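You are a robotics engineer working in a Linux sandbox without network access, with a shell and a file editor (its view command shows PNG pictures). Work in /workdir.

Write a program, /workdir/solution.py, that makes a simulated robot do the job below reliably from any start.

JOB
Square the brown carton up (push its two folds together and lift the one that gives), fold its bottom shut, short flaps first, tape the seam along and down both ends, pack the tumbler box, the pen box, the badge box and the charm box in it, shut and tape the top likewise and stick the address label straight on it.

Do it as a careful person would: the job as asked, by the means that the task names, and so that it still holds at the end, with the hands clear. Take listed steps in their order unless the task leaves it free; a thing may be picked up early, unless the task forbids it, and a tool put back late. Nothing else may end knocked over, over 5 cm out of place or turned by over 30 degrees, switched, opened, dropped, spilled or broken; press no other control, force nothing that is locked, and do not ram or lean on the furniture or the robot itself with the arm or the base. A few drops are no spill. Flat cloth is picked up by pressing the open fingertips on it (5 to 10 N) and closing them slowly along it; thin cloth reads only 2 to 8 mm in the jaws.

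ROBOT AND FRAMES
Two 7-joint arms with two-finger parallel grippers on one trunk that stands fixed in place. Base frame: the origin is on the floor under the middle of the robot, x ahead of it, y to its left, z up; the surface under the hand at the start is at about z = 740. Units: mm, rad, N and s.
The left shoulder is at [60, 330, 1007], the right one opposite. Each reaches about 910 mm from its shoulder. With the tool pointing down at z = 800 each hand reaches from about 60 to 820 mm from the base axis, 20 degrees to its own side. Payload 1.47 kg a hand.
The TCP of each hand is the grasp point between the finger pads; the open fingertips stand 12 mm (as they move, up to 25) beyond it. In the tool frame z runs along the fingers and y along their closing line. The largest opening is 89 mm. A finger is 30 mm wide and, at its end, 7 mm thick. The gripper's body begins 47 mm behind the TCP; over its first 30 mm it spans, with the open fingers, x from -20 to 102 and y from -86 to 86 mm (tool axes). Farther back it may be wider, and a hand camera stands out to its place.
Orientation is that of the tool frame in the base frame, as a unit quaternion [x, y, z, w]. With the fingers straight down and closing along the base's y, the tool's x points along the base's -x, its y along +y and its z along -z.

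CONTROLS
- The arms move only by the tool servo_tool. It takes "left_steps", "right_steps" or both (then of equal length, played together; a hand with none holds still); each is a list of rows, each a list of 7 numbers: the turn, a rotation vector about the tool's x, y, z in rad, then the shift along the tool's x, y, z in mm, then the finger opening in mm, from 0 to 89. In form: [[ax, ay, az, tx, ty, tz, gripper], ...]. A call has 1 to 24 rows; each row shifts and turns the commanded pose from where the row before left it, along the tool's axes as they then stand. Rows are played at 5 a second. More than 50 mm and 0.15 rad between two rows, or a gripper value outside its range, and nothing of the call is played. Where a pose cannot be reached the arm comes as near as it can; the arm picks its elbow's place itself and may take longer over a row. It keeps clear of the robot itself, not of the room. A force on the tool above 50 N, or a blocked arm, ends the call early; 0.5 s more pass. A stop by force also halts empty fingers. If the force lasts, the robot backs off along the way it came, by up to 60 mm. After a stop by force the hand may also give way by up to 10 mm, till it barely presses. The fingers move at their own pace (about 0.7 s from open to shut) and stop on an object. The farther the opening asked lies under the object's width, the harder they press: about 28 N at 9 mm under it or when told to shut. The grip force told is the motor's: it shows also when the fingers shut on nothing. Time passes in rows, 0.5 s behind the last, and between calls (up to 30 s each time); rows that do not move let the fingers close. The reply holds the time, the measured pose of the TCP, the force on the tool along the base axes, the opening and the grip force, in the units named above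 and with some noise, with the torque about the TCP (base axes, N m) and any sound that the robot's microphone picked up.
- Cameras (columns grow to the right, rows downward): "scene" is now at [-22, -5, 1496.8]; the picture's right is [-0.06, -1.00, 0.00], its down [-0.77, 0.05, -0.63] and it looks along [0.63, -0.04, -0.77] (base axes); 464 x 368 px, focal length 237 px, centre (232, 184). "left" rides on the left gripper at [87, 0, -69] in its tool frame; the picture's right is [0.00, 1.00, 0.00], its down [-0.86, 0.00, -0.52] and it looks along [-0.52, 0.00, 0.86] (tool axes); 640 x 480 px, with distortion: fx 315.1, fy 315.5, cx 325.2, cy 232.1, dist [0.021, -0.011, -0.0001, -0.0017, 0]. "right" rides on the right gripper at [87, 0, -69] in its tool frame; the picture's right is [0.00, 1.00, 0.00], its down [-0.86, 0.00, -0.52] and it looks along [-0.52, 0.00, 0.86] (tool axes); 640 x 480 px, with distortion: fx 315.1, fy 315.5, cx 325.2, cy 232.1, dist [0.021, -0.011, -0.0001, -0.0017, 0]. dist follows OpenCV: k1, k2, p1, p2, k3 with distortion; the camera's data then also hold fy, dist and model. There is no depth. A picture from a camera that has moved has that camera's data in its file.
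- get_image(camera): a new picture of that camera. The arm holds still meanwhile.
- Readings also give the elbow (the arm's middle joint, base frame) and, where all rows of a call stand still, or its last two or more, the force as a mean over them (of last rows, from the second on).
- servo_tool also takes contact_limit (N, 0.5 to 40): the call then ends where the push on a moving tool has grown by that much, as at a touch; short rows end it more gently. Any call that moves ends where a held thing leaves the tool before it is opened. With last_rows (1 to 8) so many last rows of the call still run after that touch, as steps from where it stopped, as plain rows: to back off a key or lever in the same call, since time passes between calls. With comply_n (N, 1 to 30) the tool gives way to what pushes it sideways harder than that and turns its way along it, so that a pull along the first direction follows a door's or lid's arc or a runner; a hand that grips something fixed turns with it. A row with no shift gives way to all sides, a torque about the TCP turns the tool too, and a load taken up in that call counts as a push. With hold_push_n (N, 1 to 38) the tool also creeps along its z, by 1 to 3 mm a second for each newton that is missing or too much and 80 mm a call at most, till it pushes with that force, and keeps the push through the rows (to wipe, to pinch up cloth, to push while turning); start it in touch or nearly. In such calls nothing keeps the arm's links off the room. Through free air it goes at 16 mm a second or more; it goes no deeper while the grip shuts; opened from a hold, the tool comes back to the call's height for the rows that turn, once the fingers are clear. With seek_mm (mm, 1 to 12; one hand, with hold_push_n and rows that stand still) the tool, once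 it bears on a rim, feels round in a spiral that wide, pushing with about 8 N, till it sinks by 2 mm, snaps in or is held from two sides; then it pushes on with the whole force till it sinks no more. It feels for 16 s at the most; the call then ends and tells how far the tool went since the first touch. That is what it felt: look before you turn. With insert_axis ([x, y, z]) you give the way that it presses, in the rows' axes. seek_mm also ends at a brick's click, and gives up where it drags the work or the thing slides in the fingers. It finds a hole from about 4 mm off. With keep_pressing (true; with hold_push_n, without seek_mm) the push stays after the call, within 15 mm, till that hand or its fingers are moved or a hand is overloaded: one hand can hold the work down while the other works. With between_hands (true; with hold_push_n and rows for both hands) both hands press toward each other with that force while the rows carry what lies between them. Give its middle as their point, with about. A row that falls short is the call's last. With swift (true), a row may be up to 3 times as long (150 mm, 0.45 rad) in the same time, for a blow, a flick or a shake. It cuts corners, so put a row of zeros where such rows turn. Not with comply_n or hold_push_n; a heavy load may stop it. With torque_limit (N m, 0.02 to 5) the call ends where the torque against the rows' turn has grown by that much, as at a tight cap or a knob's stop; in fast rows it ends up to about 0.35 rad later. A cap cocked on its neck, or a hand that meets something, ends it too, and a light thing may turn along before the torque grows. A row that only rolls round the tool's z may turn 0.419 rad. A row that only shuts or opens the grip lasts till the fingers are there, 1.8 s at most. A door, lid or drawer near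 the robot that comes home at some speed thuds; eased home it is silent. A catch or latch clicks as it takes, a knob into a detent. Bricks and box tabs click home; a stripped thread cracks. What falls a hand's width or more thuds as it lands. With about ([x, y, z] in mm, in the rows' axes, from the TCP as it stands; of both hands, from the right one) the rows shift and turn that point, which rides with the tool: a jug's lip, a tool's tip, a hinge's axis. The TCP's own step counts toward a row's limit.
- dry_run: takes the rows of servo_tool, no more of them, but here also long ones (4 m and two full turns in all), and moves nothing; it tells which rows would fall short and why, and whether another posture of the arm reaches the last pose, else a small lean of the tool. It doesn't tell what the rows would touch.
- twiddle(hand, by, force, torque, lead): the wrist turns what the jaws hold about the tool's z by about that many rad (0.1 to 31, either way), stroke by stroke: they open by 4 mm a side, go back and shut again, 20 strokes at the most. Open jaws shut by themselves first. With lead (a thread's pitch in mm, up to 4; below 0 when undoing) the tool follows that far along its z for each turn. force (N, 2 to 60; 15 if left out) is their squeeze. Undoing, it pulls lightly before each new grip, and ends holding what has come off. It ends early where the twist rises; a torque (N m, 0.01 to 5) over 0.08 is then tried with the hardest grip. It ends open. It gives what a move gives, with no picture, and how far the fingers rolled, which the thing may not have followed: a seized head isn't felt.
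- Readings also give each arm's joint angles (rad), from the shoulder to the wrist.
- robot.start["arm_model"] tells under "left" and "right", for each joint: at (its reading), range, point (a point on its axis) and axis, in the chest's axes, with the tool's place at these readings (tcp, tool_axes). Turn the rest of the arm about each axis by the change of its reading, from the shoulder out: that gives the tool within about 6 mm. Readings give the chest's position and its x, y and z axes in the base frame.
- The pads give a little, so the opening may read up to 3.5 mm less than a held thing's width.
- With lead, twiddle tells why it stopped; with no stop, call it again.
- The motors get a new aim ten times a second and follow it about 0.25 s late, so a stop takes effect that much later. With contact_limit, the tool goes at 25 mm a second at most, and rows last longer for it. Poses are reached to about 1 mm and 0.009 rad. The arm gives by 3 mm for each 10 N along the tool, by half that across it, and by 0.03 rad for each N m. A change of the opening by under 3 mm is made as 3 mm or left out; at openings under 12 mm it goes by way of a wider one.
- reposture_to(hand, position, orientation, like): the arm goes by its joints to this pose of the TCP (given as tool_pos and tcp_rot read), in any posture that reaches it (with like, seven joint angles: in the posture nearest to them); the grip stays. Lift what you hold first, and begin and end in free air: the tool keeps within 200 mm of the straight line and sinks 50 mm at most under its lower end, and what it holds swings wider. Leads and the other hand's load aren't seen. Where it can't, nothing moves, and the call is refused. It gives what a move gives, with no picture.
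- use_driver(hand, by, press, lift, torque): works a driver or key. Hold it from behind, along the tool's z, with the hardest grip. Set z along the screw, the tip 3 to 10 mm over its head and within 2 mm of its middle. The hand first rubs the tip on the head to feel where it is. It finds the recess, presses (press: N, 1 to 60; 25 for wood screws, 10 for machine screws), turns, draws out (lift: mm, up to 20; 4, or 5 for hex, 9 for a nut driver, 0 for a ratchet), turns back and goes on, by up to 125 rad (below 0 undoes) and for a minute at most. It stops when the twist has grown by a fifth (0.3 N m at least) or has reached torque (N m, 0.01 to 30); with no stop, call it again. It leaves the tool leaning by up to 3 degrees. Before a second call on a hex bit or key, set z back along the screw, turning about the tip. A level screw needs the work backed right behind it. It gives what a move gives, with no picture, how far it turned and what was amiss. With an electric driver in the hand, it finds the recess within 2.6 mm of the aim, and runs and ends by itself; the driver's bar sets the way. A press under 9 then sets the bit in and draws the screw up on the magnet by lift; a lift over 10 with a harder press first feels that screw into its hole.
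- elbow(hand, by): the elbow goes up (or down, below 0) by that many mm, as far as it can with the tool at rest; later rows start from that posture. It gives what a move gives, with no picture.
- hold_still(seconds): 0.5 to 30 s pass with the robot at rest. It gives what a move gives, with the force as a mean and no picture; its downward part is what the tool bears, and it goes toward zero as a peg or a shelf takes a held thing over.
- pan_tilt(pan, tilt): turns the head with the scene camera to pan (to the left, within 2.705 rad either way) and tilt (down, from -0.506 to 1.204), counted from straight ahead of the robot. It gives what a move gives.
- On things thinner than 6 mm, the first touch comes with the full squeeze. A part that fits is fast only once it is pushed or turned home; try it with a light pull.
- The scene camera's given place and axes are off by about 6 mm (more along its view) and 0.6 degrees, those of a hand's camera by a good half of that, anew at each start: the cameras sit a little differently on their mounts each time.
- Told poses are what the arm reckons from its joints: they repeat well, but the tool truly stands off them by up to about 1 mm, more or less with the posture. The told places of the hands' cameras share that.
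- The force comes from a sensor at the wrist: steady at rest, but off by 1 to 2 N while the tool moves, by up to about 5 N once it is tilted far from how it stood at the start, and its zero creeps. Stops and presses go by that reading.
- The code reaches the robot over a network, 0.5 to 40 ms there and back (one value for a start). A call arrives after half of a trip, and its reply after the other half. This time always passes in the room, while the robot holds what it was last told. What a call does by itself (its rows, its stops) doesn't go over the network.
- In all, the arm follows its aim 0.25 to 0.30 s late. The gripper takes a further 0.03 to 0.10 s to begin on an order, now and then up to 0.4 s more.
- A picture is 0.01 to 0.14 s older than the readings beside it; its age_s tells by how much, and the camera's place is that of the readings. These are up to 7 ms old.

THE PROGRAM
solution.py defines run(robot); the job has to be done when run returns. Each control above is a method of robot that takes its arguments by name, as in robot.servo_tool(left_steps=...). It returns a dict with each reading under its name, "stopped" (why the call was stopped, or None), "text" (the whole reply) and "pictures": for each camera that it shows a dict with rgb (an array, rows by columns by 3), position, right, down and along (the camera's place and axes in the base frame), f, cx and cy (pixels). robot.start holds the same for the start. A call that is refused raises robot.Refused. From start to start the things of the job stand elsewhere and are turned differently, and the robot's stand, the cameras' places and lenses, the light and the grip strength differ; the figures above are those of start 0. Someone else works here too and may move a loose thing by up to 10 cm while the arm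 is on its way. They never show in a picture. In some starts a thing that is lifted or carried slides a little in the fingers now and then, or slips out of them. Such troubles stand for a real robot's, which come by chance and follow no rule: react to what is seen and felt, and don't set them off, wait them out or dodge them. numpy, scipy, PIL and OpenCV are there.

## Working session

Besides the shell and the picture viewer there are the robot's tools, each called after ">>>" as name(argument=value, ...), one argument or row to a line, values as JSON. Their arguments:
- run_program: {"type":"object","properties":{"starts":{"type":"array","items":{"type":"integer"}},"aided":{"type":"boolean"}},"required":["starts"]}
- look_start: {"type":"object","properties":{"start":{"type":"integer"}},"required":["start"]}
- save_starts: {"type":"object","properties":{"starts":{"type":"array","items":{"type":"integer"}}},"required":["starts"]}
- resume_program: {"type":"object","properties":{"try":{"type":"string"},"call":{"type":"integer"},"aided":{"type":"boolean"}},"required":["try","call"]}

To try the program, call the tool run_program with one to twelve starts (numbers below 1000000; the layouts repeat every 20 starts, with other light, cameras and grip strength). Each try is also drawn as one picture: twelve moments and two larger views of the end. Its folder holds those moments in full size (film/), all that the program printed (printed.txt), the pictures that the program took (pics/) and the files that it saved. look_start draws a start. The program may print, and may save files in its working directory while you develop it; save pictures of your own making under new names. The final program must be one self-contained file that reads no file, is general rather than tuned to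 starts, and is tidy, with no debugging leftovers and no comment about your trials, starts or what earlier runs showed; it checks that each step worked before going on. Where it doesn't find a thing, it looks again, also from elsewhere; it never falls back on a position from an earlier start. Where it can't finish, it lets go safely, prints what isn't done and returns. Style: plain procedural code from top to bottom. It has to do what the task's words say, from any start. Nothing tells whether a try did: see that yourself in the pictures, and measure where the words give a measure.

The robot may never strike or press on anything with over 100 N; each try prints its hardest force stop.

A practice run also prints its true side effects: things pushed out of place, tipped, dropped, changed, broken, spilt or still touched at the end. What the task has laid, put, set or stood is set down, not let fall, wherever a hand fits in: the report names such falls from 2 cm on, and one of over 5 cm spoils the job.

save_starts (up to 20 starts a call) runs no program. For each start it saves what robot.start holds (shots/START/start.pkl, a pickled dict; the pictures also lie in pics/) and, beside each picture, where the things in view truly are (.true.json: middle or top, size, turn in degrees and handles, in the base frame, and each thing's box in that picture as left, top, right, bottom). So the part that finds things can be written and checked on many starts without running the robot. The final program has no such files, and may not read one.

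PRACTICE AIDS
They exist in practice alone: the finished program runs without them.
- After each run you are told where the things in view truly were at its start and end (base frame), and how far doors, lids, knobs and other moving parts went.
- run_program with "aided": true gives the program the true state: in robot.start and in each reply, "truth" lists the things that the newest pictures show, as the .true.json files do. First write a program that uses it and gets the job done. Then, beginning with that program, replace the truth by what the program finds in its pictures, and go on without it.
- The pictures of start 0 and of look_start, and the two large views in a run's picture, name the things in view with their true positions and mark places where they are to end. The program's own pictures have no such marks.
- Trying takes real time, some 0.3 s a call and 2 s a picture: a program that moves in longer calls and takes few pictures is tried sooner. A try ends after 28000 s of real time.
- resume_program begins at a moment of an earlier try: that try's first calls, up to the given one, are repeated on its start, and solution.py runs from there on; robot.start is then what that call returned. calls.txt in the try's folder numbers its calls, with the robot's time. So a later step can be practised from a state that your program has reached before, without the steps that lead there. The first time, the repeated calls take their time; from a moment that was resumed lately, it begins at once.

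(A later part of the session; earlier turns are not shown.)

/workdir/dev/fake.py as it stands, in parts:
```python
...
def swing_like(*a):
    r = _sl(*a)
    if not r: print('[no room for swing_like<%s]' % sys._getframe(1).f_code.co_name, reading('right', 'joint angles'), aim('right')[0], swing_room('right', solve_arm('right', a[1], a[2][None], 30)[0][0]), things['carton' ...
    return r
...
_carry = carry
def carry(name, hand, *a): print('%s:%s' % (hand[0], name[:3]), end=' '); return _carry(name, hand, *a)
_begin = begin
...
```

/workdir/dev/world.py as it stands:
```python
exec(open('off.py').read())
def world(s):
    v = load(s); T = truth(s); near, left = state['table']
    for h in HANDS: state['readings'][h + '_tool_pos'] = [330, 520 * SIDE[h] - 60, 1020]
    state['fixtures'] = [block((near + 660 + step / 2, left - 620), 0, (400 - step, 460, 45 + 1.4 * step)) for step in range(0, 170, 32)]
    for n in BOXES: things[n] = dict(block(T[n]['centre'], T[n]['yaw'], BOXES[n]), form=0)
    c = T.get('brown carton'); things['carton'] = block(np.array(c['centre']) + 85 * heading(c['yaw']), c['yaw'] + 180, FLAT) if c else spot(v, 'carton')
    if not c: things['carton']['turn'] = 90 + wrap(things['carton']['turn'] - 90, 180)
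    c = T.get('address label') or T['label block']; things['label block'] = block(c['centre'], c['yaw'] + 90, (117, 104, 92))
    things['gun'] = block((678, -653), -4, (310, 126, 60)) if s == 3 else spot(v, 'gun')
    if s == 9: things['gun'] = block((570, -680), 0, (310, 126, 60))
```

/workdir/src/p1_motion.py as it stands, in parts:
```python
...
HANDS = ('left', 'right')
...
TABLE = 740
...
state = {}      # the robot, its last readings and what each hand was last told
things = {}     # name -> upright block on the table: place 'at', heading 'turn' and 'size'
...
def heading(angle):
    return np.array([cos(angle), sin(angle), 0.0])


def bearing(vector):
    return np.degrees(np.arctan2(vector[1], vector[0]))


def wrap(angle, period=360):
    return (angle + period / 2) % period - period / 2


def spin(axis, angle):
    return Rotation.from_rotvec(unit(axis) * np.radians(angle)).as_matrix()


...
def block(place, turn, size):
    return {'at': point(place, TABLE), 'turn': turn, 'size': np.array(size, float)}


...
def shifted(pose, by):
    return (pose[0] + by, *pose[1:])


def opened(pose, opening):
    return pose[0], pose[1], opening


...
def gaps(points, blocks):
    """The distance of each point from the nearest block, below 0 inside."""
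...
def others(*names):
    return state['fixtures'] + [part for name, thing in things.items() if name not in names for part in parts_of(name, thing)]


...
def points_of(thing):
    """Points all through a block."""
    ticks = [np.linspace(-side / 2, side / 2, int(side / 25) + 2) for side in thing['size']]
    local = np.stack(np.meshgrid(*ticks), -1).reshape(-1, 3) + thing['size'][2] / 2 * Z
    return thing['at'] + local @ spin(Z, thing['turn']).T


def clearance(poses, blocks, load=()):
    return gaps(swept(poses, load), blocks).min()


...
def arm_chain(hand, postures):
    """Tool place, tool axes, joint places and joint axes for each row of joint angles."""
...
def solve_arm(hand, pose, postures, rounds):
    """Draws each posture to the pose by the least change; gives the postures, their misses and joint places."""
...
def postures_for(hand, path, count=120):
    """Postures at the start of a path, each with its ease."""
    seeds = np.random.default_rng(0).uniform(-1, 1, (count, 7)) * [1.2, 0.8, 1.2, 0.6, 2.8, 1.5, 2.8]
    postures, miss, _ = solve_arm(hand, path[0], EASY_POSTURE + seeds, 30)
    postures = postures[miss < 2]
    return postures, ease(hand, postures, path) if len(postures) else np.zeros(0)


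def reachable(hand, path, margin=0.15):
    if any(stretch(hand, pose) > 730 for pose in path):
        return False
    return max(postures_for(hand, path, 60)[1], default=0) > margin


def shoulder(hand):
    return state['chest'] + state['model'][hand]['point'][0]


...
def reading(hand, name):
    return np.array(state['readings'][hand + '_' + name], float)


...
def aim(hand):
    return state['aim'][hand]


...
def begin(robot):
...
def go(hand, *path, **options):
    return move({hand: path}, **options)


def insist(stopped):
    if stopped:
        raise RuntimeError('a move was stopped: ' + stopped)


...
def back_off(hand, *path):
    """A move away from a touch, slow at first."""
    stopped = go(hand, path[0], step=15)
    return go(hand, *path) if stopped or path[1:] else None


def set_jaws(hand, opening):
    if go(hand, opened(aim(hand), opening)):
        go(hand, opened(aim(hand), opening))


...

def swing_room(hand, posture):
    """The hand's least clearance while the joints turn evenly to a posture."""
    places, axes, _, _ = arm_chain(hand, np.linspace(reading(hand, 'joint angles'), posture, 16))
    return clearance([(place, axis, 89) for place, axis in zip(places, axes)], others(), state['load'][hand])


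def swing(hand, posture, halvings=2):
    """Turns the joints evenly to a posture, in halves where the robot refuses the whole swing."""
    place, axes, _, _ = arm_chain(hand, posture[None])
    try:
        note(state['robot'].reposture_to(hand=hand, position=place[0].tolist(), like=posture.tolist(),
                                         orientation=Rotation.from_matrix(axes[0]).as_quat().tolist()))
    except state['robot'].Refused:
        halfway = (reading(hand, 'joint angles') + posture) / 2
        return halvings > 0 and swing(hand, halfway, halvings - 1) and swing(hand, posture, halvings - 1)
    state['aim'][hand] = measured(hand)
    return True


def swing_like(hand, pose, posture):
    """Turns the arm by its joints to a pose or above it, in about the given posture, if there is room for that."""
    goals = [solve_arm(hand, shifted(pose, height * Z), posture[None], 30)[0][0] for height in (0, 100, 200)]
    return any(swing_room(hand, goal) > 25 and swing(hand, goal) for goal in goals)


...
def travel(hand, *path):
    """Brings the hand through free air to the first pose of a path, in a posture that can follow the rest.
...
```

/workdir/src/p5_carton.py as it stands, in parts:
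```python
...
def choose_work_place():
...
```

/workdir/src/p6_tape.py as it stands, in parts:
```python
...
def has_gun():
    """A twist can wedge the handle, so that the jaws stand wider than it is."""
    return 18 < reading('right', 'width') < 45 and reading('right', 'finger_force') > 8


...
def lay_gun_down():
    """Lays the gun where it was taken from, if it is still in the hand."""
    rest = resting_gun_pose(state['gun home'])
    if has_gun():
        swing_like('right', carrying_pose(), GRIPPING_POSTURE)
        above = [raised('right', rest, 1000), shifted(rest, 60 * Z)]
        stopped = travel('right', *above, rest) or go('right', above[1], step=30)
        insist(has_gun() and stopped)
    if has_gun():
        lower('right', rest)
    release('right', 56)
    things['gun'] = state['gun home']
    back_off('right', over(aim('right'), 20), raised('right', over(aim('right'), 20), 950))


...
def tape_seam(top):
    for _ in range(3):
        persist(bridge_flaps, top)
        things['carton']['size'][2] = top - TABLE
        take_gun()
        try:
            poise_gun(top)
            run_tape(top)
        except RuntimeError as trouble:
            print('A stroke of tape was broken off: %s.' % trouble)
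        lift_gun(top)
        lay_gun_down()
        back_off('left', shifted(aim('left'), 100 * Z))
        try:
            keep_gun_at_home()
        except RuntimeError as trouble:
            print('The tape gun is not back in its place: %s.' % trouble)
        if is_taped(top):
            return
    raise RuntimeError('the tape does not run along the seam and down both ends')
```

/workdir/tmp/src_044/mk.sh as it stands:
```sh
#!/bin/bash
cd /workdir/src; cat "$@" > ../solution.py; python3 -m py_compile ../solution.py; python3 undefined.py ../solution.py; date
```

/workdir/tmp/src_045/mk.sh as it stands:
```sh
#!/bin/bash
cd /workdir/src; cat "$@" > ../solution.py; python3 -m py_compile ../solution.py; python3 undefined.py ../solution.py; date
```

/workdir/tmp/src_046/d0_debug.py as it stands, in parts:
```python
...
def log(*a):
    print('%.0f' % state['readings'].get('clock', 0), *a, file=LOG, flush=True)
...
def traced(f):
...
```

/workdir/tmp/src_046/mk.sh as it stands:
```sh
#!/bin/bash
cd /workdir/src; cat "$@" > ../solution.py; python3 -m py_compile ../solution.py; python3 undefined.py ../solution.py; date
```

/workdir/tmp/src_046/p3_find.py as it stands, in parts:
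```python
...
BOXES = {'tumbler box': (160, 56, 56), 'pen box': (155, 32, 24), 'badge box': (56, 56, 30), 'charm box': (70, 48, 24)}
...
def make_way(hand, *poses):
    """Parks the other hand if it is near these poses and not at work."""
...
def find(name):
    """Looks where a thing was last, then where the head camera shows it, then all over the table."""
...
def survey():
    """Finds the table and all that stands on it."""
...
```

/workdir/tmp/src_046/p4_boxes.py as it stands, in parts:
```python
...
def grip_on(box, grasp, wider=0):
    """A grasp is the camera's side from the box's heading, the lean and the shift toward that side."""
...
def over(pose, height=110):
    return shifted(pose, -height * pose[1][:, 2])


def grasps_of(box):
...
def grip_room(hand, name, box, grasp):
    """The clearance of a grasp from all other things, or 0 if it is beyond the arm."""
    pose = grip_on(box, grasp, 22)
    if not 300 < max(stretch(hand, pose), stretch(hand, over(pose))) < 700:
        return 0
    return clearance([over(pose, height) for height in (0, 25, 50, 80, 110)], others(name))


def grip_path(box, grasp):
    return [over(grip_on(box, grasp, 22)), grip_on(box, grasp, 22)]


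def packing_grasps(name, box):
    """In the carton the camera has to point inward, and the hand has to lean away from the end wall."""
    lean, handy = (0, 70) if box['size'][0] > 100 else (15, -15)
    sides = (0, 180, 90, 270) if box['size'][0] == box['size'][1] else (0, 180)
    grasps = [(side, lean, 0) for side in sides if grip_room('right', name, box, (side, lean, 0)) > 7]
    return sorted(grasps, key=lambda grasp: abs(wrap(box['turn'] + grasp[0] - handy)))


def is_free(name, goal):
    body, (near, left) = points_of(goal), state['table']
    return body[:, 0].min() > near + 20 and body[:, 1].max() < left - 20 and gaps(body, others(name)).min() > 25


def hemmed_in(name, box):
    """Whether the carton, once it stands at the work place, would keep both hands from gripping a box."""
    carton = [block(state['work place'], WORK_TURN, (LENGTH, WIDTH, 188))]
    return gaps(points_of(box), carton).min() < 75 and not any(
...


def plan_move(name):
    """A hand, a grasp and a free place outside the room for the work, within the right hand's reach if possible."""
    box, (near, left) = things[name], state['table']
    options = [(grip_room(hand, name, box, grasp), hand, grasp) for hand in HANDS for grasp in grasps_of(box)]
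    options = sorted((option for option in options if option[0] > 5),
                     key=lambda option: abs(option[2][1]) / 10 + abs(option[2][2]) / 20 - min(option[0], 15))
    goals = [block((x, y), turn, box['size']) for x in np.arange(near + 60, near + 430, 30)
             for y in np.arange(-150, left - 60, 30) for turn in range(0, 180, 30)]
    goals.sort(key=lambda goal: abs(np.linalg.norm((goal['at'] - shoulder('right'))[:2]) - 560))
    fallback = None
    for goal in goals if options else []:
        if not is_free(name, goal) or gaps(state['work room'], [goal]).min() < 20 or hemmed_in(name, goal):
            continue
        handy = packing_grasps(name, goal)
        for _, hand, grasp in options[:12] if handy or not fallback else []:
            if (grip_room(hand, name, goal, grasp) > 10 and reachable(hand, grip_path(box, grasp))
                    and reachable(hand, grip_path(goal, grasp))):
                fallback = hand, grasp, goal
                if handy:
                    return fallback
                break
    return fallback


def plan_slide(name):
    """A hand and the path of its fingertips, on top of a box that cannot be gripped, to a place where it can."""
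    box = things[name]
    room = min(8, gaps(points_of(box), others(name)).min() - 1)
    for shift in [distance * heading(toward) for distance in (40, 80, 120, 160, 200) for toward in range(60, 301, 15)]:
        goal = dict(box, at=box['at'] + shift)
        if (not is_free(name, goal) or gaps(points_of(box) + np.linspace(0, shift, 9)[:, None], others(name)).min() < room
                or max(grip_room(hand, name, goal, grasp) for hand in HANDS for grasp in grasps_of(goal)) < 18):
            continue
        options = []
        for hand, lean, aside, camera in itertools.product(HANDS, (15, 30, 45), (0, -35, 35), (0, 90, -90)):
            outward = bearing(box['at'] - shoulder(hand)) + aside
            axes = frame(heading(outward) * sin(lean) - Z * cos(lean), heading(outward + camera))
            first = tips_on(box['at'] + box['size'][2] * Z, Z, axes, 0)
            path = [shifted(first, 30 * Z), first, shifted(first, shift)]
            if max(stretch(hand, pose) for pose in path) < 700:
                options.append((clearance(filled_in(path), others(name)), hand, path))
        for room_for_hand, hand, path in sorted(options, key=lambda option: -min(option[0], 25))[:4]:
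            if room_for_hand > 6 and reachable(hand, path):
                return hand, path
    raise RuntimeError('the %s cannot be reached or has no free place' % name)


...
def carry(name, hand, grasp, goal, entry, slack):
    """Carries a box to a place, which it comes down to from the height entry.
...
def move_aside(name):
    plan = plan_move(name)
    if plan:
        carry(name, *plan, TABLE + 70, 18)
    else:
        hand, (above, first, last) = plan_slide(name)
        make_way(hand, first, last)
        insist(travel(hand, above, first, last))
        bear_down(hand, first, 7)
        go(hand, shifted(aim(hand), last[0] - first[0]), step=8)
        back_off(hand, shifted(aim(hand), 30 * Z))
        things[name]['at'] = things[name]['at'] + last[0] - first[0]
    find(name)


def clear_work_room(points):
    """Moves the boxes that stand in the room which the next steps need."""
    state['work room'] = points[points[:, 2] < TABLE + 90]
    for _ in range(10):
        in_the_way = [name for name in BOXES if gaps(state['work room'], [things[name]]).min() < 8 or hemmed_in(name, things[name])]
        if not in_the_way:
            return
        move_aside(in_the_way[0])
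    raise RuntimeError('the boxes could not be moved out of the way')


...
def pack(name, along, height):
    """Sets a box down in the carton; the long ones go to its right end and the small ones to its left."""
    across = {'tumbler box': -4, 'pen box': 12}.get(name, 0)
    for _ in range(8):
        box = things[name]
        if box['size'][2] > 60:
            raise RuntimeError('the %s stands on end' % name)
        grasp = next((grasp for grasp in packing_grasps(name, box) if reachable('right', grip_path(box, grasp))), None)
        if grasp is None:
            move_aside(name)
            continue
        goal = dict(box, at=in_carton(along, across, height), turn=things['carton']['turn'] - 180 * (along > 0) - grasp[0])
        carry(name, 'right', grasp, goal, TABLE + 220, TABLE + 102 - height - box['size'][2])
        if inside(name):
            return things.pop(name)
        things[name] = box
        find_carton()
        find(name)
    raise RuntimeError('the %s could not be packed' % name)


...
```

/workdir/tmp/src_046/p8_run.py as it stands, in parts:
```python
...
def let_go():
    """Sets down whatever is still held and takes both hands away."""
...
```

```bash
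cd /workdir/src; python3 - <<'E'
def sub(f, a, b):
    s = open(f).read(); assert s.count(a) == 1, (f, a, s.count(a)); open(f, 'w').write(s.replace(a, b))
def cut(f, a, b, new):
    s = open(f).read(); i = s.index(a); j = s.index(b, i); open(f, 'w').write(s[:i] + new + s[j:])
sub('p6_tape.py', '''            print('The tape gun is not back in its place''', '''            if has_gun():
                raise
            print('The tape gun is not back in its place''')
cut('p4_boxes.py', 'def packing_grasps(', 'def is_free(', '''def packing_grasp(name, box, room):
    """The handiest grasp for the right hand with that much room, or None.

    In the carton the camera has to point inward, and the hand has to lean away from the end wall.
    """
    lean, handy = (0, 70) if box['size'][0] > 100 else (15, -15)
    sides = (0, 180, 90, 270) if box['size'][0] == box['size'][1] else (0, 180)
    for grasp in [(side, lean, 0) for side in sorted(sides, key=lambda side: abs(wrap(box['turn'] + side - handy)))]:
        if grip_room('right', name, box, grasp) > room and reachable('right', grip_path(box, grasp), 0.08 + room / 100):
            return grasp
    return None


''')
cut('p4_boxes.py', 'def plan_move(', 'def plan_slide(', '''def plan_move(name):
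    """A hand, a grasp and a free place outside the room for the work, or None.

    A grasp at the box's middle comes first, and then a place from which the right hand can pack it.
    """
    box, (near, left) = things[name], state['table']
    options = [(min(15, grip_room(hand, name, box, grasp)), hand, grasp) for hand in HANDS for grasp in grasps_of(box)]
    options.sort(key=lambda option: abs(option[2][1]) / 10 + abs(option[2][2]) / 20 - option[0])
    goals = [block((x, y), turn, box['size']) for x in np.arange(near + 60, near + 430, 30)
             for y in np.arange(-150, left - 60, 30) for turn in range(0, 180, 30)]
    goals = [goal for goal in goals if is_free(name, goal) and gaps(state['work room'], [goal]).min() > 20]
    goals.sort(key=lambda goal: abs(np.linalg.norm((goal['at'] - shoulder('right'))[:2]) - 560))
    for centred in (True, False):
        grips = [(hand, grasp) for room, hand, grasp in options if room > 5 and centred == (grasp[2] == 0)]
        grips = [(hand, grasp) for hand, grasp in grips[:10] if reachable(hand, grip_path(box, grasp))]
        for room, goal, (hand, grasp) in itertools.product((16, 7, 0), goals, grips):
            if (grip_room(hand, name, goal, grasp) > 10 and (not room or packing_grasp(name, goal, room))
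                    and not hemmed_in(name, goal) and reachable(hand, grip_path(goal, grasp))):
                return hand, grasp, goal
    return None


''')
sub('p4_boxes.py', '''def clear_work_room(''', '''def lay_flat(name):
    """Takes a box that stands on end by its top and tips it over a bottom edge; if there is no room, moves it."""
    box = things[name]
    for hand, side in itertools.product(HANDS, (90, 270, 0, 180)):
        grasp, way = (side, 45, 0), -heading(box['turn'] + side)
        depth, width = box['size'][:2] if side % 180 == 0 else box['size'][1::-1]
        edge, (place, axes, opening) = box['at'] + way * depth / 2, grip_on(box, grasp, -9)
        turns = [spin(np.cross(Z, way), angle) for angle in range(0, 91, 15)]
        arc = [(edge + turn @ (place - edge), turn @ axes, opening) for turn in turns]
        path = [opened(pose, width + 22) for pose in (over(arc[0]), *arc, over(arc[-1]))]
        goal = block(edge + way * box['size'][2] / 2, bearing(way), (box['size'][2], width, depth))
        if is_free(name, goal) and clearance(path, others(name)) > 10 and reachable(hand, path):
            make_way(hand, *path)
            insist(travel(hand, *path))
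            if not go(hand, path[1], contact_limit=8):
                set_jaws(hand, opening)
                go(hand, *arc, step=10, twist=4)
            set_jaws(hand, width + 22)
            back_off(hand, over(aim(hand)))
            things[name] = goal
            return find(name)
    return move_aside(name)


def clear_work_room(''')
sub('p4_boxes.py', '''            raise RuntimeError('the %s stands on end' % name)
        grasp = next((grasp for grasp in packing_grasps(name, box) if reachable('right', grip_path(box, grasp))), None)
''', '''            lay_flat(name)
            continue
        grasp = packing_grasp(name, box, 7)
''')
E
./mk.sh p[1-8]_*.py; cd ../dev; time ./all.sh
```

```text
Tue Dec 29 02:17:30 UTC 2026
0: r:bad Pl Pr Pl Pl Pr Pr Pr Pl l:tum r:tum r:pen r:bad r:cha Pr Pl Pr Pr Pr Pl Pl Pl Pl Pl OK
1: Pl drag l:pen Pl Pl Pr Pl Pr Pr Pl Pr Pr Pr Pl l:tum r:tum r:pen r:bad r:cha Pr Pl Pr Pl Pr Pr Pr Pl Pl Pl Pl Pl OK
2: Pl Pr Pl Pl Pr Pl Pl Pr Pr Pr Pl Pl l:tum Pl r:tum Pl l:pen r:pen r:bad r:cha Pr r:cha Pl Pr Pl Pr Pr Pr Pl Pl Pl OK
3: Pr drag l:pen Pl Pl Pr Pl Pr Pl Pr Pr Pr Pl l:tum Pl Pl l:tum l:tum l:tum Pl l:tum l:tum l:tum l:tum Stopped: the tumbler box could not be packed. 
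4: Pr Pr Pr [no room for swing_like<take_posture] [ 0.4 -1.2 -0.9  2.5 -0.8  1.3 -1.2] [ 330. -580. 1020.] 29.42287356283248 [247.  177.  248.5] [no room for swing_like<take_posture] [ 0.4 -1.2 -0.9  2.5 -0.8  1.3 -1.2] [ 330. -580. 1020.] 29.42287356283248 [247.  177.  248.5] Pl Pr Pr Pr Pl r:tum l:pen Pl r:pen l:bad Pl Pl r:bad r:cha Pr Pl Pl Pr Pr Pr Pl Pl Pl OK
5: drag Pr Pl Pr Pr Pl Pl Pl Pr Pr Pr Pl l:tum r:tum r:pen r:bad l:cha Pl r:cha Pl Pl Pl Pl Pr Pr Pr Pl Pl OK
6: l:pen Pl Pl Pl Pr [travel<fold_long_flaps<persist: right fell short] Pr Pl Pl Pr Pr Pr Pl Pl l:tum r:tum r:pen r:bad Pr l:cha r:cha Pr Pl Pr Pl Pr Pr Pr [take_posture<take_label<stick_label: left fell short] Pl Pl Pl Pl OK
7: Pr [no room for swing_like<take_posture] [ 0.4 -1.2 -0.9  2.5 -0.8  1.2 -1.2] [ 330. -580. 1020.] 29.422885111338246 [247.  177.  248.5] [no room for swing_like<take_posture] [ 0.4 -1.2 -0.9  2.5 -0.8  1.2 -1.2] [ 330. -580. 1020.] 29.422885111338246 [247.  177.  248.5] Pl Pr Pr Pr Pl l:tum Pl r:tum r:pen r:bad r:cha Pl Pl Pr Pr Pr Pl Pl Pl Pl OK
8: l:pen Pr [no room for swing_like<take_posture] [ 0.4 -1.2 -0.9  2.4 -0.8  1.3 -1.2] [ 330. -580. 1020.] 29.422884029323995 [247.  177.  248.5] [no room for swing_like<take_posture] [ 0.4 -1.2 -0.9  2.4 -0.8  1.3 -1.2] [ 330. -580. 1020.] 29.422884029323995 [247.  177.  248.5] Pl Pl Pr Pr Pr [back_off<tape_seam<run: left fell short] [back_off<tape_seam<run: left fell short] Pl Pl l:tum r:tum Pl 
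9: Pr Pl Pr Pl Pl Pr Pl Pr Pr Pr Pl r:tum r:pen r:bad l:cha r:cha Pr Pl Pr Pr Pr Pl Pl Pl Pl Pl OK
10: l:pen Pl Pl Pr Pl Pr Pl Pl Pr Pr Pr Pl Pl l:tum Pl r:tum r:pen r:bad r:cha Pr Pl Pl Pr Pr Pr Pl Pl Pl [cp<cp<travel: left fell short] Pl Pl OK
11: Pl Pr Pl Pr Pl Pr Pr Pr Pl Pl l:tum Pl r:tum r:pen l:bad r:bad Pr r:cha Pl Pl Pr Pr Pr Pl Pl Pl OK
12: Pr r:cha Pr Pr Pr Pr [no room for swing_like<take_posture] [ 0.4 -1.2 -0.9  2.5 -0.8  1.2 -1.2] [ 330. -580. 1020.] 29.422910968937458 [247.  177.  248.5] [no room for swing_like<take_posture] [ 0.4 -1.2 -0.9  2.5 -0.8  1.2 -1.2] [ 330. -580. 1020.] 29.422910968937458 [247.  177.  248.5] Pl Pr Pr Pr Pl l:tum Pl Pl r:tum r:pen r:bad Pr r:cha Pl Pl Pr Pr Pr [take_posture<take_label<stick_label: 
13: l:tum r:pen Pl Pr Pr Pr Pl Pl Pr Pr Pr Pl r:tum r:pen r:bad r:cha Pl Pr Pr Pr Pl Pl Pl Pl Pl OK
14: Pl drag l:pen Pr Pl Pr [cp<cp<travel: right fell short] Pr Pl Pr Pr Pr Pl Pl l:tum r:tum Pl r:pen r:bad l:cha Pl Pl r:cha Pl Pl Pr Pr Pr Pl Pl Pl Pl Pl OK
15: drag r:pen Pl Pl Pr Pr Pr Pl Pr Pl Pl Pr Pr Pr Pl Pl l:tum Pl r:tum r:pen r:bad r:cha Pr Pl Pl Pr Pr Pr Pl Pl Pl Pl Pl OK
16: l:bad Pl Pr Pr [no room for swing_like<take_posture] [ 0.4 -1.2 -0.9  2.5 -0.8  1.2 -1.2] [ 330. -580. 1020.] 29.4228382310082 [247.  177.  248.5] [no room for swing_like<take_posture] [ 0.4 -1.2 -0.9  2.5 -0.8  1.2 -1.2] [ 330. -580. 1020.] 29.4228382310082 [247.  177.  248.5] Pl Pr Pr Pr Pl l:tum r:tum r:pen r:bad r:cha Pr r:cha Pl Pr Pr Pr Pl Pl Pl Pl OK
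17: [cp<cp<travel: left fell short] Pl Pl Pr Pr Pr Pl Pr Pr Pr Pl r:tum r:pen r:bad l:cha r:cha Pl Pl Pr Pr Pr Pl Pl Pl Pl OK
18: drag l:pen Pr Pl Pr Pl Pl Pr Pr Pl Pl Pr Pr Pr Pl Pl l:tum Pl r:tum l:pen r:pen l:bad r:bad r:cha Pr Pl Pr Pl Pr Pr Pr Pl Pl Pl Pl OK
19: Pl Pr Pr [cp<cp<travel: right fell short] Pr Pl Pr Pr Pr Pl l:tum Pl r:tum l:pen r:pen r:bad l:cha Pl r:cha Pl Pl Pr Pr Pr Pl Pl Pl Pl OK
real	5m13.534s
user	9m40.161s
sys	0m0.307s
```

```bash
cd /workdir/dev; python3 - <<'E'
s = open('fake.py').read()
s = s.replace("""print('[no room for swing_like<%s]' % sys._getframe(1).f_code.co_name, reading('right', 'joint angles'), aim('right')[0], swing_room('right', solve_arm('right', a[1], a[2][None], 30)[0][0]), things['carton']['size'], end=' ')""",
"""print('[no room<%s]' % sys._getframe(1).f_code.co_name, reading(a[0], 'joint angles'), aim(a[0])[0].round(), [round(swing_room(a[0], solve_arm(a[0], shifted(a[1], h * Z), a[2][None], 30)[0][0])) for h in (0, 100, 200)], end=' ')""")
s = s.replace("print('%s:%s' % (hand[0], name[:3]), end=' ')", "print('%s:%s' % (hand[0], name[:3]), *([a[0], a[1]['at'][:2], round(a[1]['turn'])] if os.environ.get('B') else []), end=' ')")
open('fake.py', 'w').write(s)
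E
export OMP_NUM_THREADS=1; (B=1 python3 fake.py 3 > ../tmp/f0.txt & python3 fake.py 4 12 > ../tmp/f1.txt; wait); cat ../tmp/f0.txt ../tmp/f1.txt | cut -c1-900
```

```text
3: Pr drag l:pen (0, 0, 0) [442.  90.] 60 Pl Pl Pr Pl Pr Pl Pr Pr Pr Pl l:tum (0, 0, 0) [472. 240.] 0 Pl Pl l:tum (0, 0, 0) [472. 240.] 0 l:tum (0, 0, 0) [472. 240.] 0 l:tum (0, 0, 0) [472. 240.] 0 Pl l:tum (0, 0, 0) [472. 240.] 0 l:tum (0, 0, 0) [472. 240.] 0 l:tum (0, 0, 0) [472. 240.] 0 l:tum (0, 0, 0) [472. 240.] 0 Stopped: the tumbler box could not be packed. Not done: packing the boxes, folding the top, taping the top, sticking the label on.
   sim 560 cpu 75
4: Pr Pr Pr [no room<take_posture] [-2.2  1.7  2.4  2.6 -1.   1.8 -0.6] [ 330.  460. 1020.] [-49, -22, 12] [no room<take_posture] [-2.2  1.7  2.4  2.6 -1.   1.8 -0.6] [ 330.  460. 1020.] [-49, -22, 12] Pl Pr Pr Pr Pl r:tum l:pen Pl r:pen l:bad Pl Pl r:bad r:cha Pr Pl Pl Pr Pr Pr Pl Pl Pl The carton is packed, taped and labelled.
   sim 851 cpu 22
12: Pr r:cha Pr Pr Pr Pr [no room<take_posture] [-2.2  1.7  2.4  2.6 -1.1  1.8 -0.6] [ 330.  460. 1020.] [-52, -27, 17] [no room<take_posture] [-2.2  1.7  2.4  2.6 -1.1  1.8 -0.6] [ 330.  460. 1020.] [-52, -27, 17] Pl Pr Pr Pr Pl l:tum Pl Pl r:tum r:pen r:bad Pr r:cha Pl Pl Pr Pr Pr [take_posture<take_label<stick_label: the left arm fell short] Pl Pl [change_posture<change_posture<travel: the left arm fell short] Pl The carton is packed, taped and labelled.
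   sim 857 cpu 24
```

```bash
cd /workdir/dev; grep "== carry\|SPOT.*tumbler" ../runs/046_start103/log.txt | cut -c1-150 | head; cat > g12.py <<'E'
src = open('fake.py').read().split("for s in map(int")
exec(src[0])
_pm = plan_move
def plan_move(name):
    r = _pm(name)
    if name == 'tumbler box':
        box, (near, left) = things[name], state['table']
        print('\n', {n: (t['at'][:2].round(), round(t['turn'])) for n, t in things.items()}, state['table'])
        goals = [block((x, y), turn, box['size']) for x in np.arange(near + 60, near + 430, 30) for y in np.arange(-150, left - 60, 30) for turn in range(0, 180, 30)]
        goals = [goal for goal in goals if is_free(name, goal) and gaps(state['work room'], [goal]).min() > 20]
        for g in goals:
            rooms = [round(grip_room('right', name, g, (s, 0, 0))) for s in (0, 180)]
            if max(rooms) > 0: print(g['at'][:2], g['turn'], rooms, ['%.2f' % max(postures_for('right', grip_path(g, (s, 0, 0)), 60)[1], default=0) for s in (0, 180)], hemmed_in(name, g), [round(grip_room('left', name, g, (s, 0, 0))) for s in (0, 180)])
        sys.exit()
    return r
exec("for s in map(int" + src[1])
E
python3 g12.py 3 | cut -c1-400 | head -50
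```

```text
11 SPOT v01 tumbler box [607.2 187.5] -5.4 form 0 clear true [607.0, 192.0, 768.0] 175.0
28 SPOT v05 tumbler box [608.5 193.5] 174.2 form 0 clear true [607.0, 192.0, 768.0] 175.0
521 == carry tumbler box left (0, 0, 0) 810 18
527 SPOT v22 tumbler box [608.8 194. ] -5.7 form 0 clear true [607.0, 192.0, 768.0] 175.0
561 SPOT v23 tumbler box [406.  121.1] 90.7 form 0 clear true [406.0, 121.0, 768.0] 91.0
561 == carry tumbler box right (0, 0, 0) 960 39.0
568 SPOT v24 tumbler box [406.1 120.4] 90.6 form 0 clear true [406.0, 121.0, 768.0] 91.0
618 == carry pen box left (0, 0, -55) 810 18
652 == carry pen box right (0, 0, 0) 960 71.0
694 == carry badge box right (270, 15, 0) 960 65.0
3: Pr drag l:pen Pl Pl Pr Pl Pr Pl Pr Pr Pr Pl 
 {'tumbler box': (array([607., 193.]), 175), 'badge box': (array([538.,  88.]), 104), 'charm box': (array([ 678., -153.]), -145), 'carton': (array([ 500., -230.]), 120), 'label block': (array([705.,  17.]), -18), 'pen box': (array([442.,  90.]), 60), 'gun': (array([ 678., -653.]), -4)} (np.float64(352.0), np.float64(328.0))
```

```bash
cd /workdir/src; python3 - <<'E'
def sub(f, a, b):
    s = open(f).read(); assert s.count(a) == 1, (f, a, s.count(a)); open(f, 'w').write(s.replace(a, b))
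def cut(f, a, b, new):
    s = open(f).read(); i = s.index(a); j = s.index(b, i); open(f, 'w').write(s[:i] + new + s[j:])
sub('p4_boxes.py', '''def plan_move(name):
    """A hand, a grasp and a free place outside the room for the work, or None.

    A grasp at the box's middle comes first, and then a place from which the right hand can pack it.
    """''', '''def plan_move(name, *rooms):
    """A hand, a grasp (at the box's middle if possible) and a free place outside the room for the work, or None.

    At that place the right hand has one of these rooms to take the box for packing; a room of 0 waives that.
    """''')
sub('p4_boxes.py', "itertools.product((16, 7, 0), goals, grips)", "itertools.product(rooms, goals, grips)")
sub('p4_boxes.py', "    plan = plan_move(name)\n", "    plan = plan_move(name, 16, 7) or plan_move(name, 0)\n")
sub('p4_boxes.py', '''def lay_flat(''', '''def make_room_for(name):
    """Moves another box out of a place where the right hand could take this one."""
    work_room = state['work room']
    for other in [other for other in BOXES if other in things and other != name]:
        box = things.pop(other)
        plan = plan_move(name, 16, 7)
        things[other] = box
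        if plan:
            state['work room'] = np.vstack([work_room, points_of(dict(plan[2], size=plan[2]['size'] + 50 * Y))])
            move_aside(other)
            state['work room'] = work_room
            return


def lay_flat(''')
sub('p4_boxes.py', '''        if grasp is None:
            move_aside(name)''', '''        if grasp is None:
            if not plan_move(name, 7):
                make_room_for(name)
            move_aside(name)''')
cut('p1_motion.py', 'def swing_room(', 'def swing(', '''def swing_room(hand, *postures):
    """The hand's least clearance while the joints turn evenly from one posture to the next."""
    postures = [reading(hand, 'joint angles'), *postures]
    places, axes, _, _ = arm_chain(hand, np.vstack([np.linspace(a, b, 16) for a, b in zip(postures, postures[1:])]))
    return clearance([(place, axis, 89) for place, axis in zip(places, axes)], others(), state['load'][hand])


''')
sub('p1_motion.py', '''    return any(swing_room(hand, goal) > 25 and swing(hand, goal) for goal in goals)
''', '''    upright = (reading(hand, 'joint angles') + goals[0]) / 2
    upright[[1, 3]] = 0, 2.4        # the upper arm straight up and the forearm level
    ways = [[goal] for goal in goals] + [[upright, goal] for goal in goals]
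    return any(swing_room(hand, *way) > 25 and all(swing(hand, stage) for stage in way) for way in ways)
''')
E
./mk.sh p[1-8]_*.py; cd ../dev; export OMP_NUM_THREADS=1; (B=1 python3 fake.py 3 8 > ../tmp/f0.txt & python3 fake.py 4 12 6 16 > ../tmp/f1.txt; wait); cat ../tmp/f0.txt ../tmp/f1.txt | cut -c1-700
```

```text
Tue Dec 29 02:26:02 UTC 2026
3: Pr drag l:pen (0, 0, 0) [442.  90.] 60 Pl Pl Pr Pl Pr Pl Pr Pr Pr Pl l:pen (0, 0, 0) [472.   0.] 0 l:tum (0, 0, 0) [412. 150.] 90 Pl Pl r:tum (0, 0, 0) [ 513.  -260.6] 120 r:pen (0, 0, 0) [ 526.9 -252.6] 120 r:bad (180, 15, 0) [ 459. -159.] -240 r:cha (180, 0, 0) [472.  60.] 0 r:cha (0, 15, 0) [ 463.  -165.9] -60 Pl Pl Pr Pr Pr Pl Pl Pl Pl Pl The carton is packed, taped and labelled.
   sim 925 cpu 49
8: l:pen (0, 0, 0) [412. 150.] 0 Pr Pl Pl Pl Pr Pr Pr Pl Pl l:tum (0, 0, 0) [472.  60.] 0 r:tum (0, 0, 0) [ 523.  -240.6] 120 Pl r:pen (0, 0, 0) [ 536.9 -232.6] 120 r:bad (270, 15, 0) [ 469. -139.] -330 Pr r:cha (0, 15, 0) [ 473.  -145.9] -60 Pr Pr Pl Pr Pr Pr [take_posture<take_label<stick_label: the left arm fell short] Pl Pl Pl The carton is packed, taped and labelled.
   sim 855 cpu 25
4: Pr Pr Pr Pl Pl Pr Pr Pr Pl r:tum l:pen Pl r:pen l:bad Pl Pl r:bad r:cha Pr Pl Pl Pr Pr Pr Pl Pl Pl The carton is packed, taped and labelled.
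   sim 854 cpu 24
12: Pr r:cha Pr Pr Pr Pr Pl Pl Pr Pr Pr Pl l:tum Pl Pl r:tum r:pen r:bad Pr r:cha Pl Pl Pr Pr Pr [take_posture<take_label<stick_label: the left arm fell short] Pl Pl [change_posture<change_posture<travel: the left arm fell short] Pl The carton is packed, taped and labelled.
   sim 859 cpu 24
6: l:pen Pl Pl Pl Pr [travel<fold_long_flaps<persist: the right arm fell short] Pr Pl Pl Pr Pr Pr Pl Pl l:tum r:tum r:pen r:bad Pr l:cha r:cha Pr Pl Pr Pl Pr Pr Pr [take_posture<take_label<stick_label: the left arm fell short] Pl Pl Pl Pl The carton is packed, taped and labelled.
   sim 892 cpu 28
16: l:bad Pl Pr Pr Pl Pl Pr Pr Pr Pl l:tum r:tum r:pen r:bad r:cha Pr r:cha Pl Pr Pr Pr Pl Pl Pl Pl The carton is packed, taped and labelled.
   sim 867 cpu 26
```

```bash
cd /workdir/dev; cat > b3.py <<'E'

def stand_up(name):
    box = things[name]
    for hand, side in itertools.product(HANDS, (0, 180)):
        toward = heading(box['turn'] + side); L = box['size'][0]
        grasp = (side, -45, 21 - L / 2); edge = box['at'] + toward * L / 2
        place, axes, opening = grip_on(box, grasp, -9); place = place + (box['size'][2] / 2 - max(4, box['size'][2] - 32) - 10.6) * Z * (box['size'][2] > 40)
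        turns = [spin(np.cross(Z, toward), a) for a in range(0, 91, 15)]
        arc = [(edge + t @ (place - edge), t @ axes, opening) for t in turns]
        path = [opened(p, opening + 31) for p in (over(arc[0]), *arc, over(arc[-1]))]
        if clearance(path, others(name)) > 5 and reachable(hand, path):
            make_way(hand, *path); insist(travel(hand, *path)); go(hand, path[1], contact_limit=8); set_jaws(hand, opening)
            go(hand, *arc, step=10, twist=4); set_jaws(hand, opening + 31); back_off(hand, over(aim(hand)))
            things[name] = block(edge + toward * box['size'][2] / 2, box['turn'], box['size'][::-1]); find(name); return True
    log('cannot stand', name)
lay_flat = traced(lay_flat)
def run(robot):
    begin(robot); survey(); choose_work_place(); state['work room'] = np.zeros((1, 3))
    for name in ('tumbler box', 'pen box'):
        if stand_up(name):
            print(name, things[name]['size'])
            for _ in range(3):
                if things[name]['size'][2] > 60: lay_flat(name)
            print(name, things[name]['size'])
    let_go()
E
cd ../src; ./mk.sh p[1-8]_*.py d0_debug.py ../dev/b3.py
```

```text
undefined Spy line 1828
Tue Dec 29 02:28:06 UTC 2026
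```

>>> run_program(
  starts=[2,7],
  aided=true,
)

```text
start 2: the program ran to its end; ended at 41 s after 22 calls; force stops 0; side effects: none; picture: runs/047_start2/film.png
truly, at the start (base frame, mm): brown carton middle [377.0, -146.0, 742.0], turned -80.0 degrees; tumbler box middle [634.0, 247.0, 768.0], turned 172.0 degrees; brown carton inside top [334.0, -154.0, 828.0], turned -80.0 degrees; pen box middle [684.0, 108.0, 752.0], turned 92.0 degrees; badge box middle [381.0, 69.0, 755.0], turned -114.0 degrees; charm box middle [569.0, -4.0, 752.0], turned -94.0 degrees; address label middle [569.0, 124.0, 830.0], turned -101.0 degrees; label block middle [569.0, 124.0, 785.0], turned -101.0 degrees; brown carton back wall middle [407.0, -313.0, 752.0], turned to 178.0 degrees (shut 90.0, open 0.0); brown carton left wall middle [371.0, -112.0, 749.0], turned to 2.0 degrees (shut 90.0, open 0.0); brown carton left top flap middle [460.0, -96.0, 749.0], turned to 0.0 degrees (shut 90.0, open 0.0); brown carton back top flap middle [499.0, -297.0, 752.0], turned to 0.0 degrees (shut 90.0, open 0.0); brown carton front top flap middle [470.0, -130.0, 742.0], turned to 0.0 degrees (shut 90.0, open 0.0); brown carton back bottom flap middle [314.0, -330.0, 752.0], turned to 0.0 degrees (shut 90.0, open 0.0); brown carton front bottom flap middle [285.0, -162.0, 742.0], turned to 0.0 degrees (shut 90.0, open 0.0); brown carton left bottom flap middle [283.0, -127.0, 749.0], turned to 0.0 degrees (shut 90.0, open 0.0)
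truly, at the end (base frame, mm): tumbler box middle [634.0, 247.0, 768.0], turned 172.0 degrees; brown carton inside top [334.0, -154.0, 828.0], turned -80.0 degrees; pen box middle [684.0, 108.0, 752.0], turned 92.0 degrees; badge box middle [381.0, 69.0, 755.0], turned -114.0 degrees; charm box middle [569.0, -4.0, 752.0], turned -94.0 degrees; address label middle [569.0, 124.0, 830.0], turned -101.0 degrees; blue tape gun middle [536.0, -523.0, 769.0], turned -5.0 degrees; brown carton right bottom flap middle [324.0, -364.0, 745.0], turned to -0.0 degrees (shut 90.0, open 0.0); brown carton back bottom flap middle [314.0, -330.0, 752.0], turned to 0.0 degrees (shut 90.0, open 0.0); brown carton right wall middle [413.0, -348.0, 745.0], turned to 2.0 degrees (shut 90.0, open 0.0); brown carton back wall middle [407.0, -313.0, 752.0], turned to 178.0 degrees (shut 90.0, open 0.0); brown carton back top flap middle [499.0, -297.0, 752.0], turned to 0.0 degrees (shut 90.0, open 0.0)
truly, parts that move: brown carton back wall turns from 90 (shut) to 0 (open) degrees: 178 at the start, 178 to 178 on the way, 178 at the end; brown carton left wall turns from 90 (shut) to 0 (open) degrees: 2 at the start, 2 to 2 on the way, 2 at the end; brown carton left top flap turns from 90 (shut) to 0 (open) degrees: 0 at the start, 0 to 0 on the way, 0 at the end; brown carton back top flap turns from 90 (shut) to 0 (open) degrees: 0 at the start, 0 to 0 on the way, 0 at the end; brown carton front top flap turns from 90 (shut) to 0 (open) degrees: 0 at the start, 0 to 0 on the way, 0 at the end; brown carton back bottom flap turns from 90 (shut) to 0 (open) degrees: 0 at the start, 0 to 0 on the way, 0 at the end; brown carton front bottom flap turns from 90 (shut) to 0 (open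) degrees: 0 at the start, 0 to 0 on the way, 0 at the end; brown carton left bottom flap turns from 90 (shut) to 0 (open) degrees: 0 at the start, 0 to 0 on the way, 0 at the end

start 7: the program ran to its end; ended at 42 s after 20 calls; force stops 0; side effects: none; picture: runs/047_start7/film.png
truly, at the start (base frame, mm): brown carton middle [540.0, -160.0, 742.0], turned -90.0 degrees; tumbler box middle [571.0, 279.0, 768.0], turned -54.0 degrees; brown carton inside top [495.0, -160.0, 828.0], turned -90.0 degrees; pen box middle [565.0, 22.0, 752.0], turned -1.0 degrees; badge box middle [488.0, 102.0, 755.0], turned -109.0 degrees; charm box middle [739.0, -48.0, 752.0], turned -139.0 degrees; address label middle [750.0, 75.0, 830.0], turned -90.0 degrees; brown carton front bottom flap middle [446.0, -160.0, 742.0], turned to 0.0 degrees (shut 90.0, open 0.0); brown carton left bottom flap middle [450.0, -125.0, 749.0], turned to 0.0 degrees (shut 90.0, open 0.0); brown carton left wall middle [540.0, -125.0, 749.0], turned to 2.0 degrees (shut 90.0, open 0.0); brown carton back bottom flap middle [446.0, -330.0, 752.0], turned to 0.0 degrees (shut 90.0, open 0.0); brown carton back wall middle [540.0, -330.0, 752.0], turned to 178.0 degrees (shut 90.0, open 0.0); brown carton front top flap middle [634.0, -160.0, 742.0], turned to 0.0 degrees (shut 90.0, open 0.0); brown carton left top flap middle [630.0, -125.0, 749.0], turned to 0.0 degrees (shut 90.0, open 0.0); brown carton back top flap middle [634.0, -330.0, 752.0], turned to 0.0 degrees (shut 90.0, open 0.0); label block middle [750.0, 75.0, 785.0], turned -90.0 degrees
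truly, at the end (base frame, mm): brown carton middle [540.0, -160.0, 742.0], turned -90.0 degrees; tumbler box middle [571.0, 279.0, 768.0], turned -54.0 degrees; brown carton inside top [495.0, -160.0, 828.0], turned -90.0 degrees; pen box middle [565.0, 22.0, 752.0], turned -1.0 degrees; badge box middle [488.0, 102.0, 755.0], turned -109.0 degrees; charm box middle [739.0, -48.0, 752.0], turned -139.0 degrees; address label middle [750.0, 75.0, 830.0], turned -90.0 degrees; blue tape gun middle [574.0, -591.0, 769.0], turned 10.0 degrees; brown carton right bottom flap middle [450.0, -365.0, 745.0], turned to -0.0 degrees (shut 90.0, open 0.0); brown carton back bottom flap middle [446.0, -330.0, 752.0], turned to 0.0 degrees (shut 90.0, open 0.0); brown carton back wall middle [540.0, -330.0, 752.0], turned to 178.0 degrees (shut 90.0, open 0.0)
truly, parts that move: brown carton front bottom flap turns from 90 (shut) to 0 (open) degrees: 0 at the start, 0 to 0 on the way, 0 at the end; brown carton left bottom flap turns from 90 (shut) to 0 (open) degrees: 0 at the start, 0 to 0 on the way, 0 at the end; brown carton left wall turns from 90 (shut) to 0 (open) degrees: 2 at the start, 2 to 2 on the way, 2 at the end; brown carton back bottom flap turns from 90 (shut) to 0 (open) degrees: 0 at the start, 0 to 0 on the way, 0 at the end; brown carton back wall turns from 90 (shut) to 0 (open) degrees: 178 at the start, 178 to 178 on the way, 178 at the end; brown carton front top flap turns from 90 (shut) to 0 (open) degrees: 0 at the start, 0 to 0 on the way, 0 at the end; brown carton left top flap turns from 90 (shut) to 0 (open) degrees: 0 at the start, 0 to 0 on the way, 0 at the end; brown carton back top flap turns from 90 (shut) to 0 (open) degrees: 0 at the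 start, 0 to 0 on the way, 0 at the end
```

```bash
cd /workdir/dev; cat > b3.py <<'E'

def standing_plan(name, box):
    for hand, side in itertools.product(HANDS, (0, 180)):
        toward = heading(box['turn'] + side); L = box['size'][0]
        grasp = (side, -45, 21 - L / 2); edge = box['at'] + toward * L / 2
        place, axes, opening = grip_on(box, grasp, -9); place = place + (box['size'][2] / 2 - max(4, box['size'][2] - 32) - 10.6) * Z * (box['size'][2] > 40)
        turns = [spin(np.cross(Z, toward), a) for a in range(0, 91, 15)]
        arc = [(edge + t @ (place - edge), t @ axes, opening) for t in turns]
        path = [opened(p, opening + 31) for p in (over(arc[0]), *arc, over(arc[-1]))]
        end = block(edge + toward * box['size'][2] / 2, box['turn'], box['size'][::-1])
        if is_free(name, end) and clearance(path, others(name)) > 8 and reachable(hand, path): return hand, path, arc, end
def stand_up(name):
    box = things[name]
    for x, y, t in itertools.product((450, 500, 550), (220, 150, 80), (0, 45, 90, 135)):
        goal = block((x, y), t, box['size'])
        if is_free(name, goal) and grip_room('left', name, goal, (0, 0, 0)) > 10 and standing_plan(name, goal): break
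    else: return log('cannot stand', name)
    grasp = next(g for g in grasps_of(box) if g[2] == 0 and grip_room('left', name, box, g) > 5 and reachable('left', grip_path(box, g)) and reachable('left', grip_path(goal, g)))
    carry(name, 'left', grasp, goal, TABLE + 70, 18); find(name)
    hand, path, arc, end = standing_plan(name, things[name]); opening = arc[0][2]
    make_way(hand, *path); insist(travel(hand, *path)); go(hand, path[1], contact_limit=8); set_jaws(hand, opening)
    go(hand, *arc, step=10, twist=4); set_jaws(hand, opening + 31); back_off(hand, over(aim(hand)))
    things[name] = end; find(name); return True
lay_flat = traced(lay_flat)
def run(robot):
    begin(robot); survey(); choose_work_place(); state['work room'] = np.zeros((1, 3))
    for name in ('tumbler box', 'pen box'):
        if stand_up(name):
            print(name, things[name]['size'])
            for _ in range(3):
                if things[name]['size'][2] > 60: lay_flat(name)
            print(name, things[name]['size'])
    let_go()
E
cd ../src; ./mk.sh p[1-8]_*.py d0_debug.py ../dev/b3.py
```

```text
undefined Spy line 1828
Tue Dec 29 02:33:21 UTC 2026
```

>>> run_program(
  starts=[2],
  aided=true,
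)

```text
start 2: the program crashed; ended at 35 s after 18 calls; force stops 0; side effects: none; picture: runs/048_start2/film.png
truly, at the start (base frame, mm): brown carton middle [377.0, -146.0, 742.0], turned -80.0 degrees; tumbler box middle [634.0, 247.0, 768.0], turned 172.0 degrees; brown carton inside top [334.0, -154.0, 828.0], turned -80.0 degrees; pen box middle [684.0, 108.0, 752.0], turned 92.0 degrees; badge box middle [381.0, 69.0, 755.0], turned -114.0 degrees; charm box middle [569.0, -4.0, 752.0], turned -94.0 degrees; address label middle [569.0, 124.0, 830.0], turned -101.0 degrees; label block middle [569.0, 124.0, 785.0], turned -101.0 degrees; brown carton back wall middle [407.0, -313.0, 752.0], turned to 178.0 degrees (shut 90.0, open 0.0); brown carton left wall middle [371.0, -112.0, 749.0], turned to 2.0 degrees (shut 90.0, open 0.0); brown carton left top flap middle [460.0, -96.0, 749.0], turned to 0.0 degrees (shut 90.0, open 0.0); brown carton back top flap middle [499.0, -297.0, 752.0], turned to 0.0 degrees (shut 90.0, open 0.0); brown carton front top flap middle [470.0, -130.0, 742.0], turned to 0.0 degrees (shut 90.0, open 0.0); brown carton back bottom flap middle [314.0, -330.0, 752.0], turned to 0.0 degrees (shut 90.0, open 0.0); brown carton front bottom flap middle [285.0, -162.0, 742.0], turned to 0.0 degrees (shut 90.0, open 0.0); brown carton left bottom flap middle [283.0, -127.0, 749.0], turned to 0.0 degrees (shut 90.0, open 0.0)
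truly, at the end (base frame, mm): tumbler box middle [634.0, 247.0, 768.0], turned 172.0 degrees; brown carton inside top [334.0, -154.0, 828.0], turned -80.0 degrees; pen box middle [684.0, 108.0, 752.0], turned 92.0 degrees; badge box middle [381.0, 69.0, 755.0], turned -114.0 degrees; charm box middle [569.0, -4.0, 752.0], turned -94.0 degrees; address label middle [569.0, 124.0, 830.0], turned -101.0 degrees; label block middle [569.0, 124.0, 785.0], turned -101.0 degrees; brown carton back wall middle [407.0, -313.0, 752.0], turned to 178.0 degrees (shut 90.0, open 0.0); brown carton back bottom flap middle [314.0, -330.0, 752.0], turned to 0.0 degrees (shut 90.0, open 0.0); brown carton front bottom flap middle [285.0, -162.0, 742.0], turned to 0.0 degrees (shut 90.0, open 0.0); brown carton left wall middle [371.0, -112.0, 749.0], turned to 2.0 degrees (shut 90.0, open 0.0); brown carton left bottom flap middle [283.0, -127.0, 749.0], turned to 0.0 degrees (shut 90.0, open 0.0); brown carton back top flap middle [499.0, -297.0, 752.0], turned to 0.0 degrees (shut 90.0, open 0.0); brown carton front top flap middle [470.0, -130.0, 742.0], turned to 0.0 degrees (shut 90.0, open 0.0); brown carton left top flap middle [460.0, -96.0, 749.0], turned to 0.0 degrees (shut 90.0, open 0.0); leaflet middle [747.0, -208.0, 873.0], turned -85.0 degrees
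truly, parts that move: brown carton back wall turns from 90 (shut) to 0 (open) degrees: 178 at the start, 178 to 178 on the way, 178 at the end; brown carton left wall turns from 90 (shut) to 0 (open) degrees: 2 at the start, 2 to 2 on the way, 2 at the end; brown carton left top flap turns from 90 (shut) to 0 (open) degrees: 0 at the start, 0 to 0 on the way, 0 at the end; brown carton back top flap turns from 90 (shut) to 0 (open) degrees: 0 at the start, 0 to 0 on the way, 0 at the end; brown carton front top flap turns from 90 (shut) to 0 (open) degrees: 0 at the start, 0 to 0 on the way, 0 at the end; brown carton back bottom flap turns from 90 (shut) to 0 (open) degrees: 0 at the start, 0 to 0 on the way, 0 at the end; brown carton front bottom flap turns from 90 (shut) to 0 (open) degrees: 0 at the start, 0 to 0 on the way, 0 at the end; brown carton left bottom flap turns from 90 (shut) to 0 (open) degrees: 0 at the start, 0 to 0 on the way, 0 at the end
Traceback (most recent call last):
  File "solution.py", line 1916, in run
    if stand_up(name):
       ~~~~~~~~^^^^^^
  File "solution.py", line 1906, in stand_up
    grasp = next(g for g in grasps_of(box) if g[2] == 0 and grip_room('left', name, box, g) > 5 and reachable('left', grip_path(box, g)) and reachable('left', grip_path(goal, g)))
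StopIteration
```

```bash
cd /workdir/dev; cat > g13.py <<'E'
exec(open('world.py').read())
exec(open('b3.py').read().split('def stand_up')[0])
for s in range(20):
    world(s); state['load'] = {h: () for h in HANDS}
    print(s, [(n[:3], (standing_plan(n, things[n]) or [None])[0]) for n in ('tumbler box', 'pen box')], flush=True)
E
OMP_NUM_THREADS=1 python3 g13.py | grep -v "None.*None"
```

```text
0 [('tum', None), ('pen', 'left')]
11 [('tum', None), ('pen', 'left')]
13 [('tum', None), ('pen', 'right')]
```

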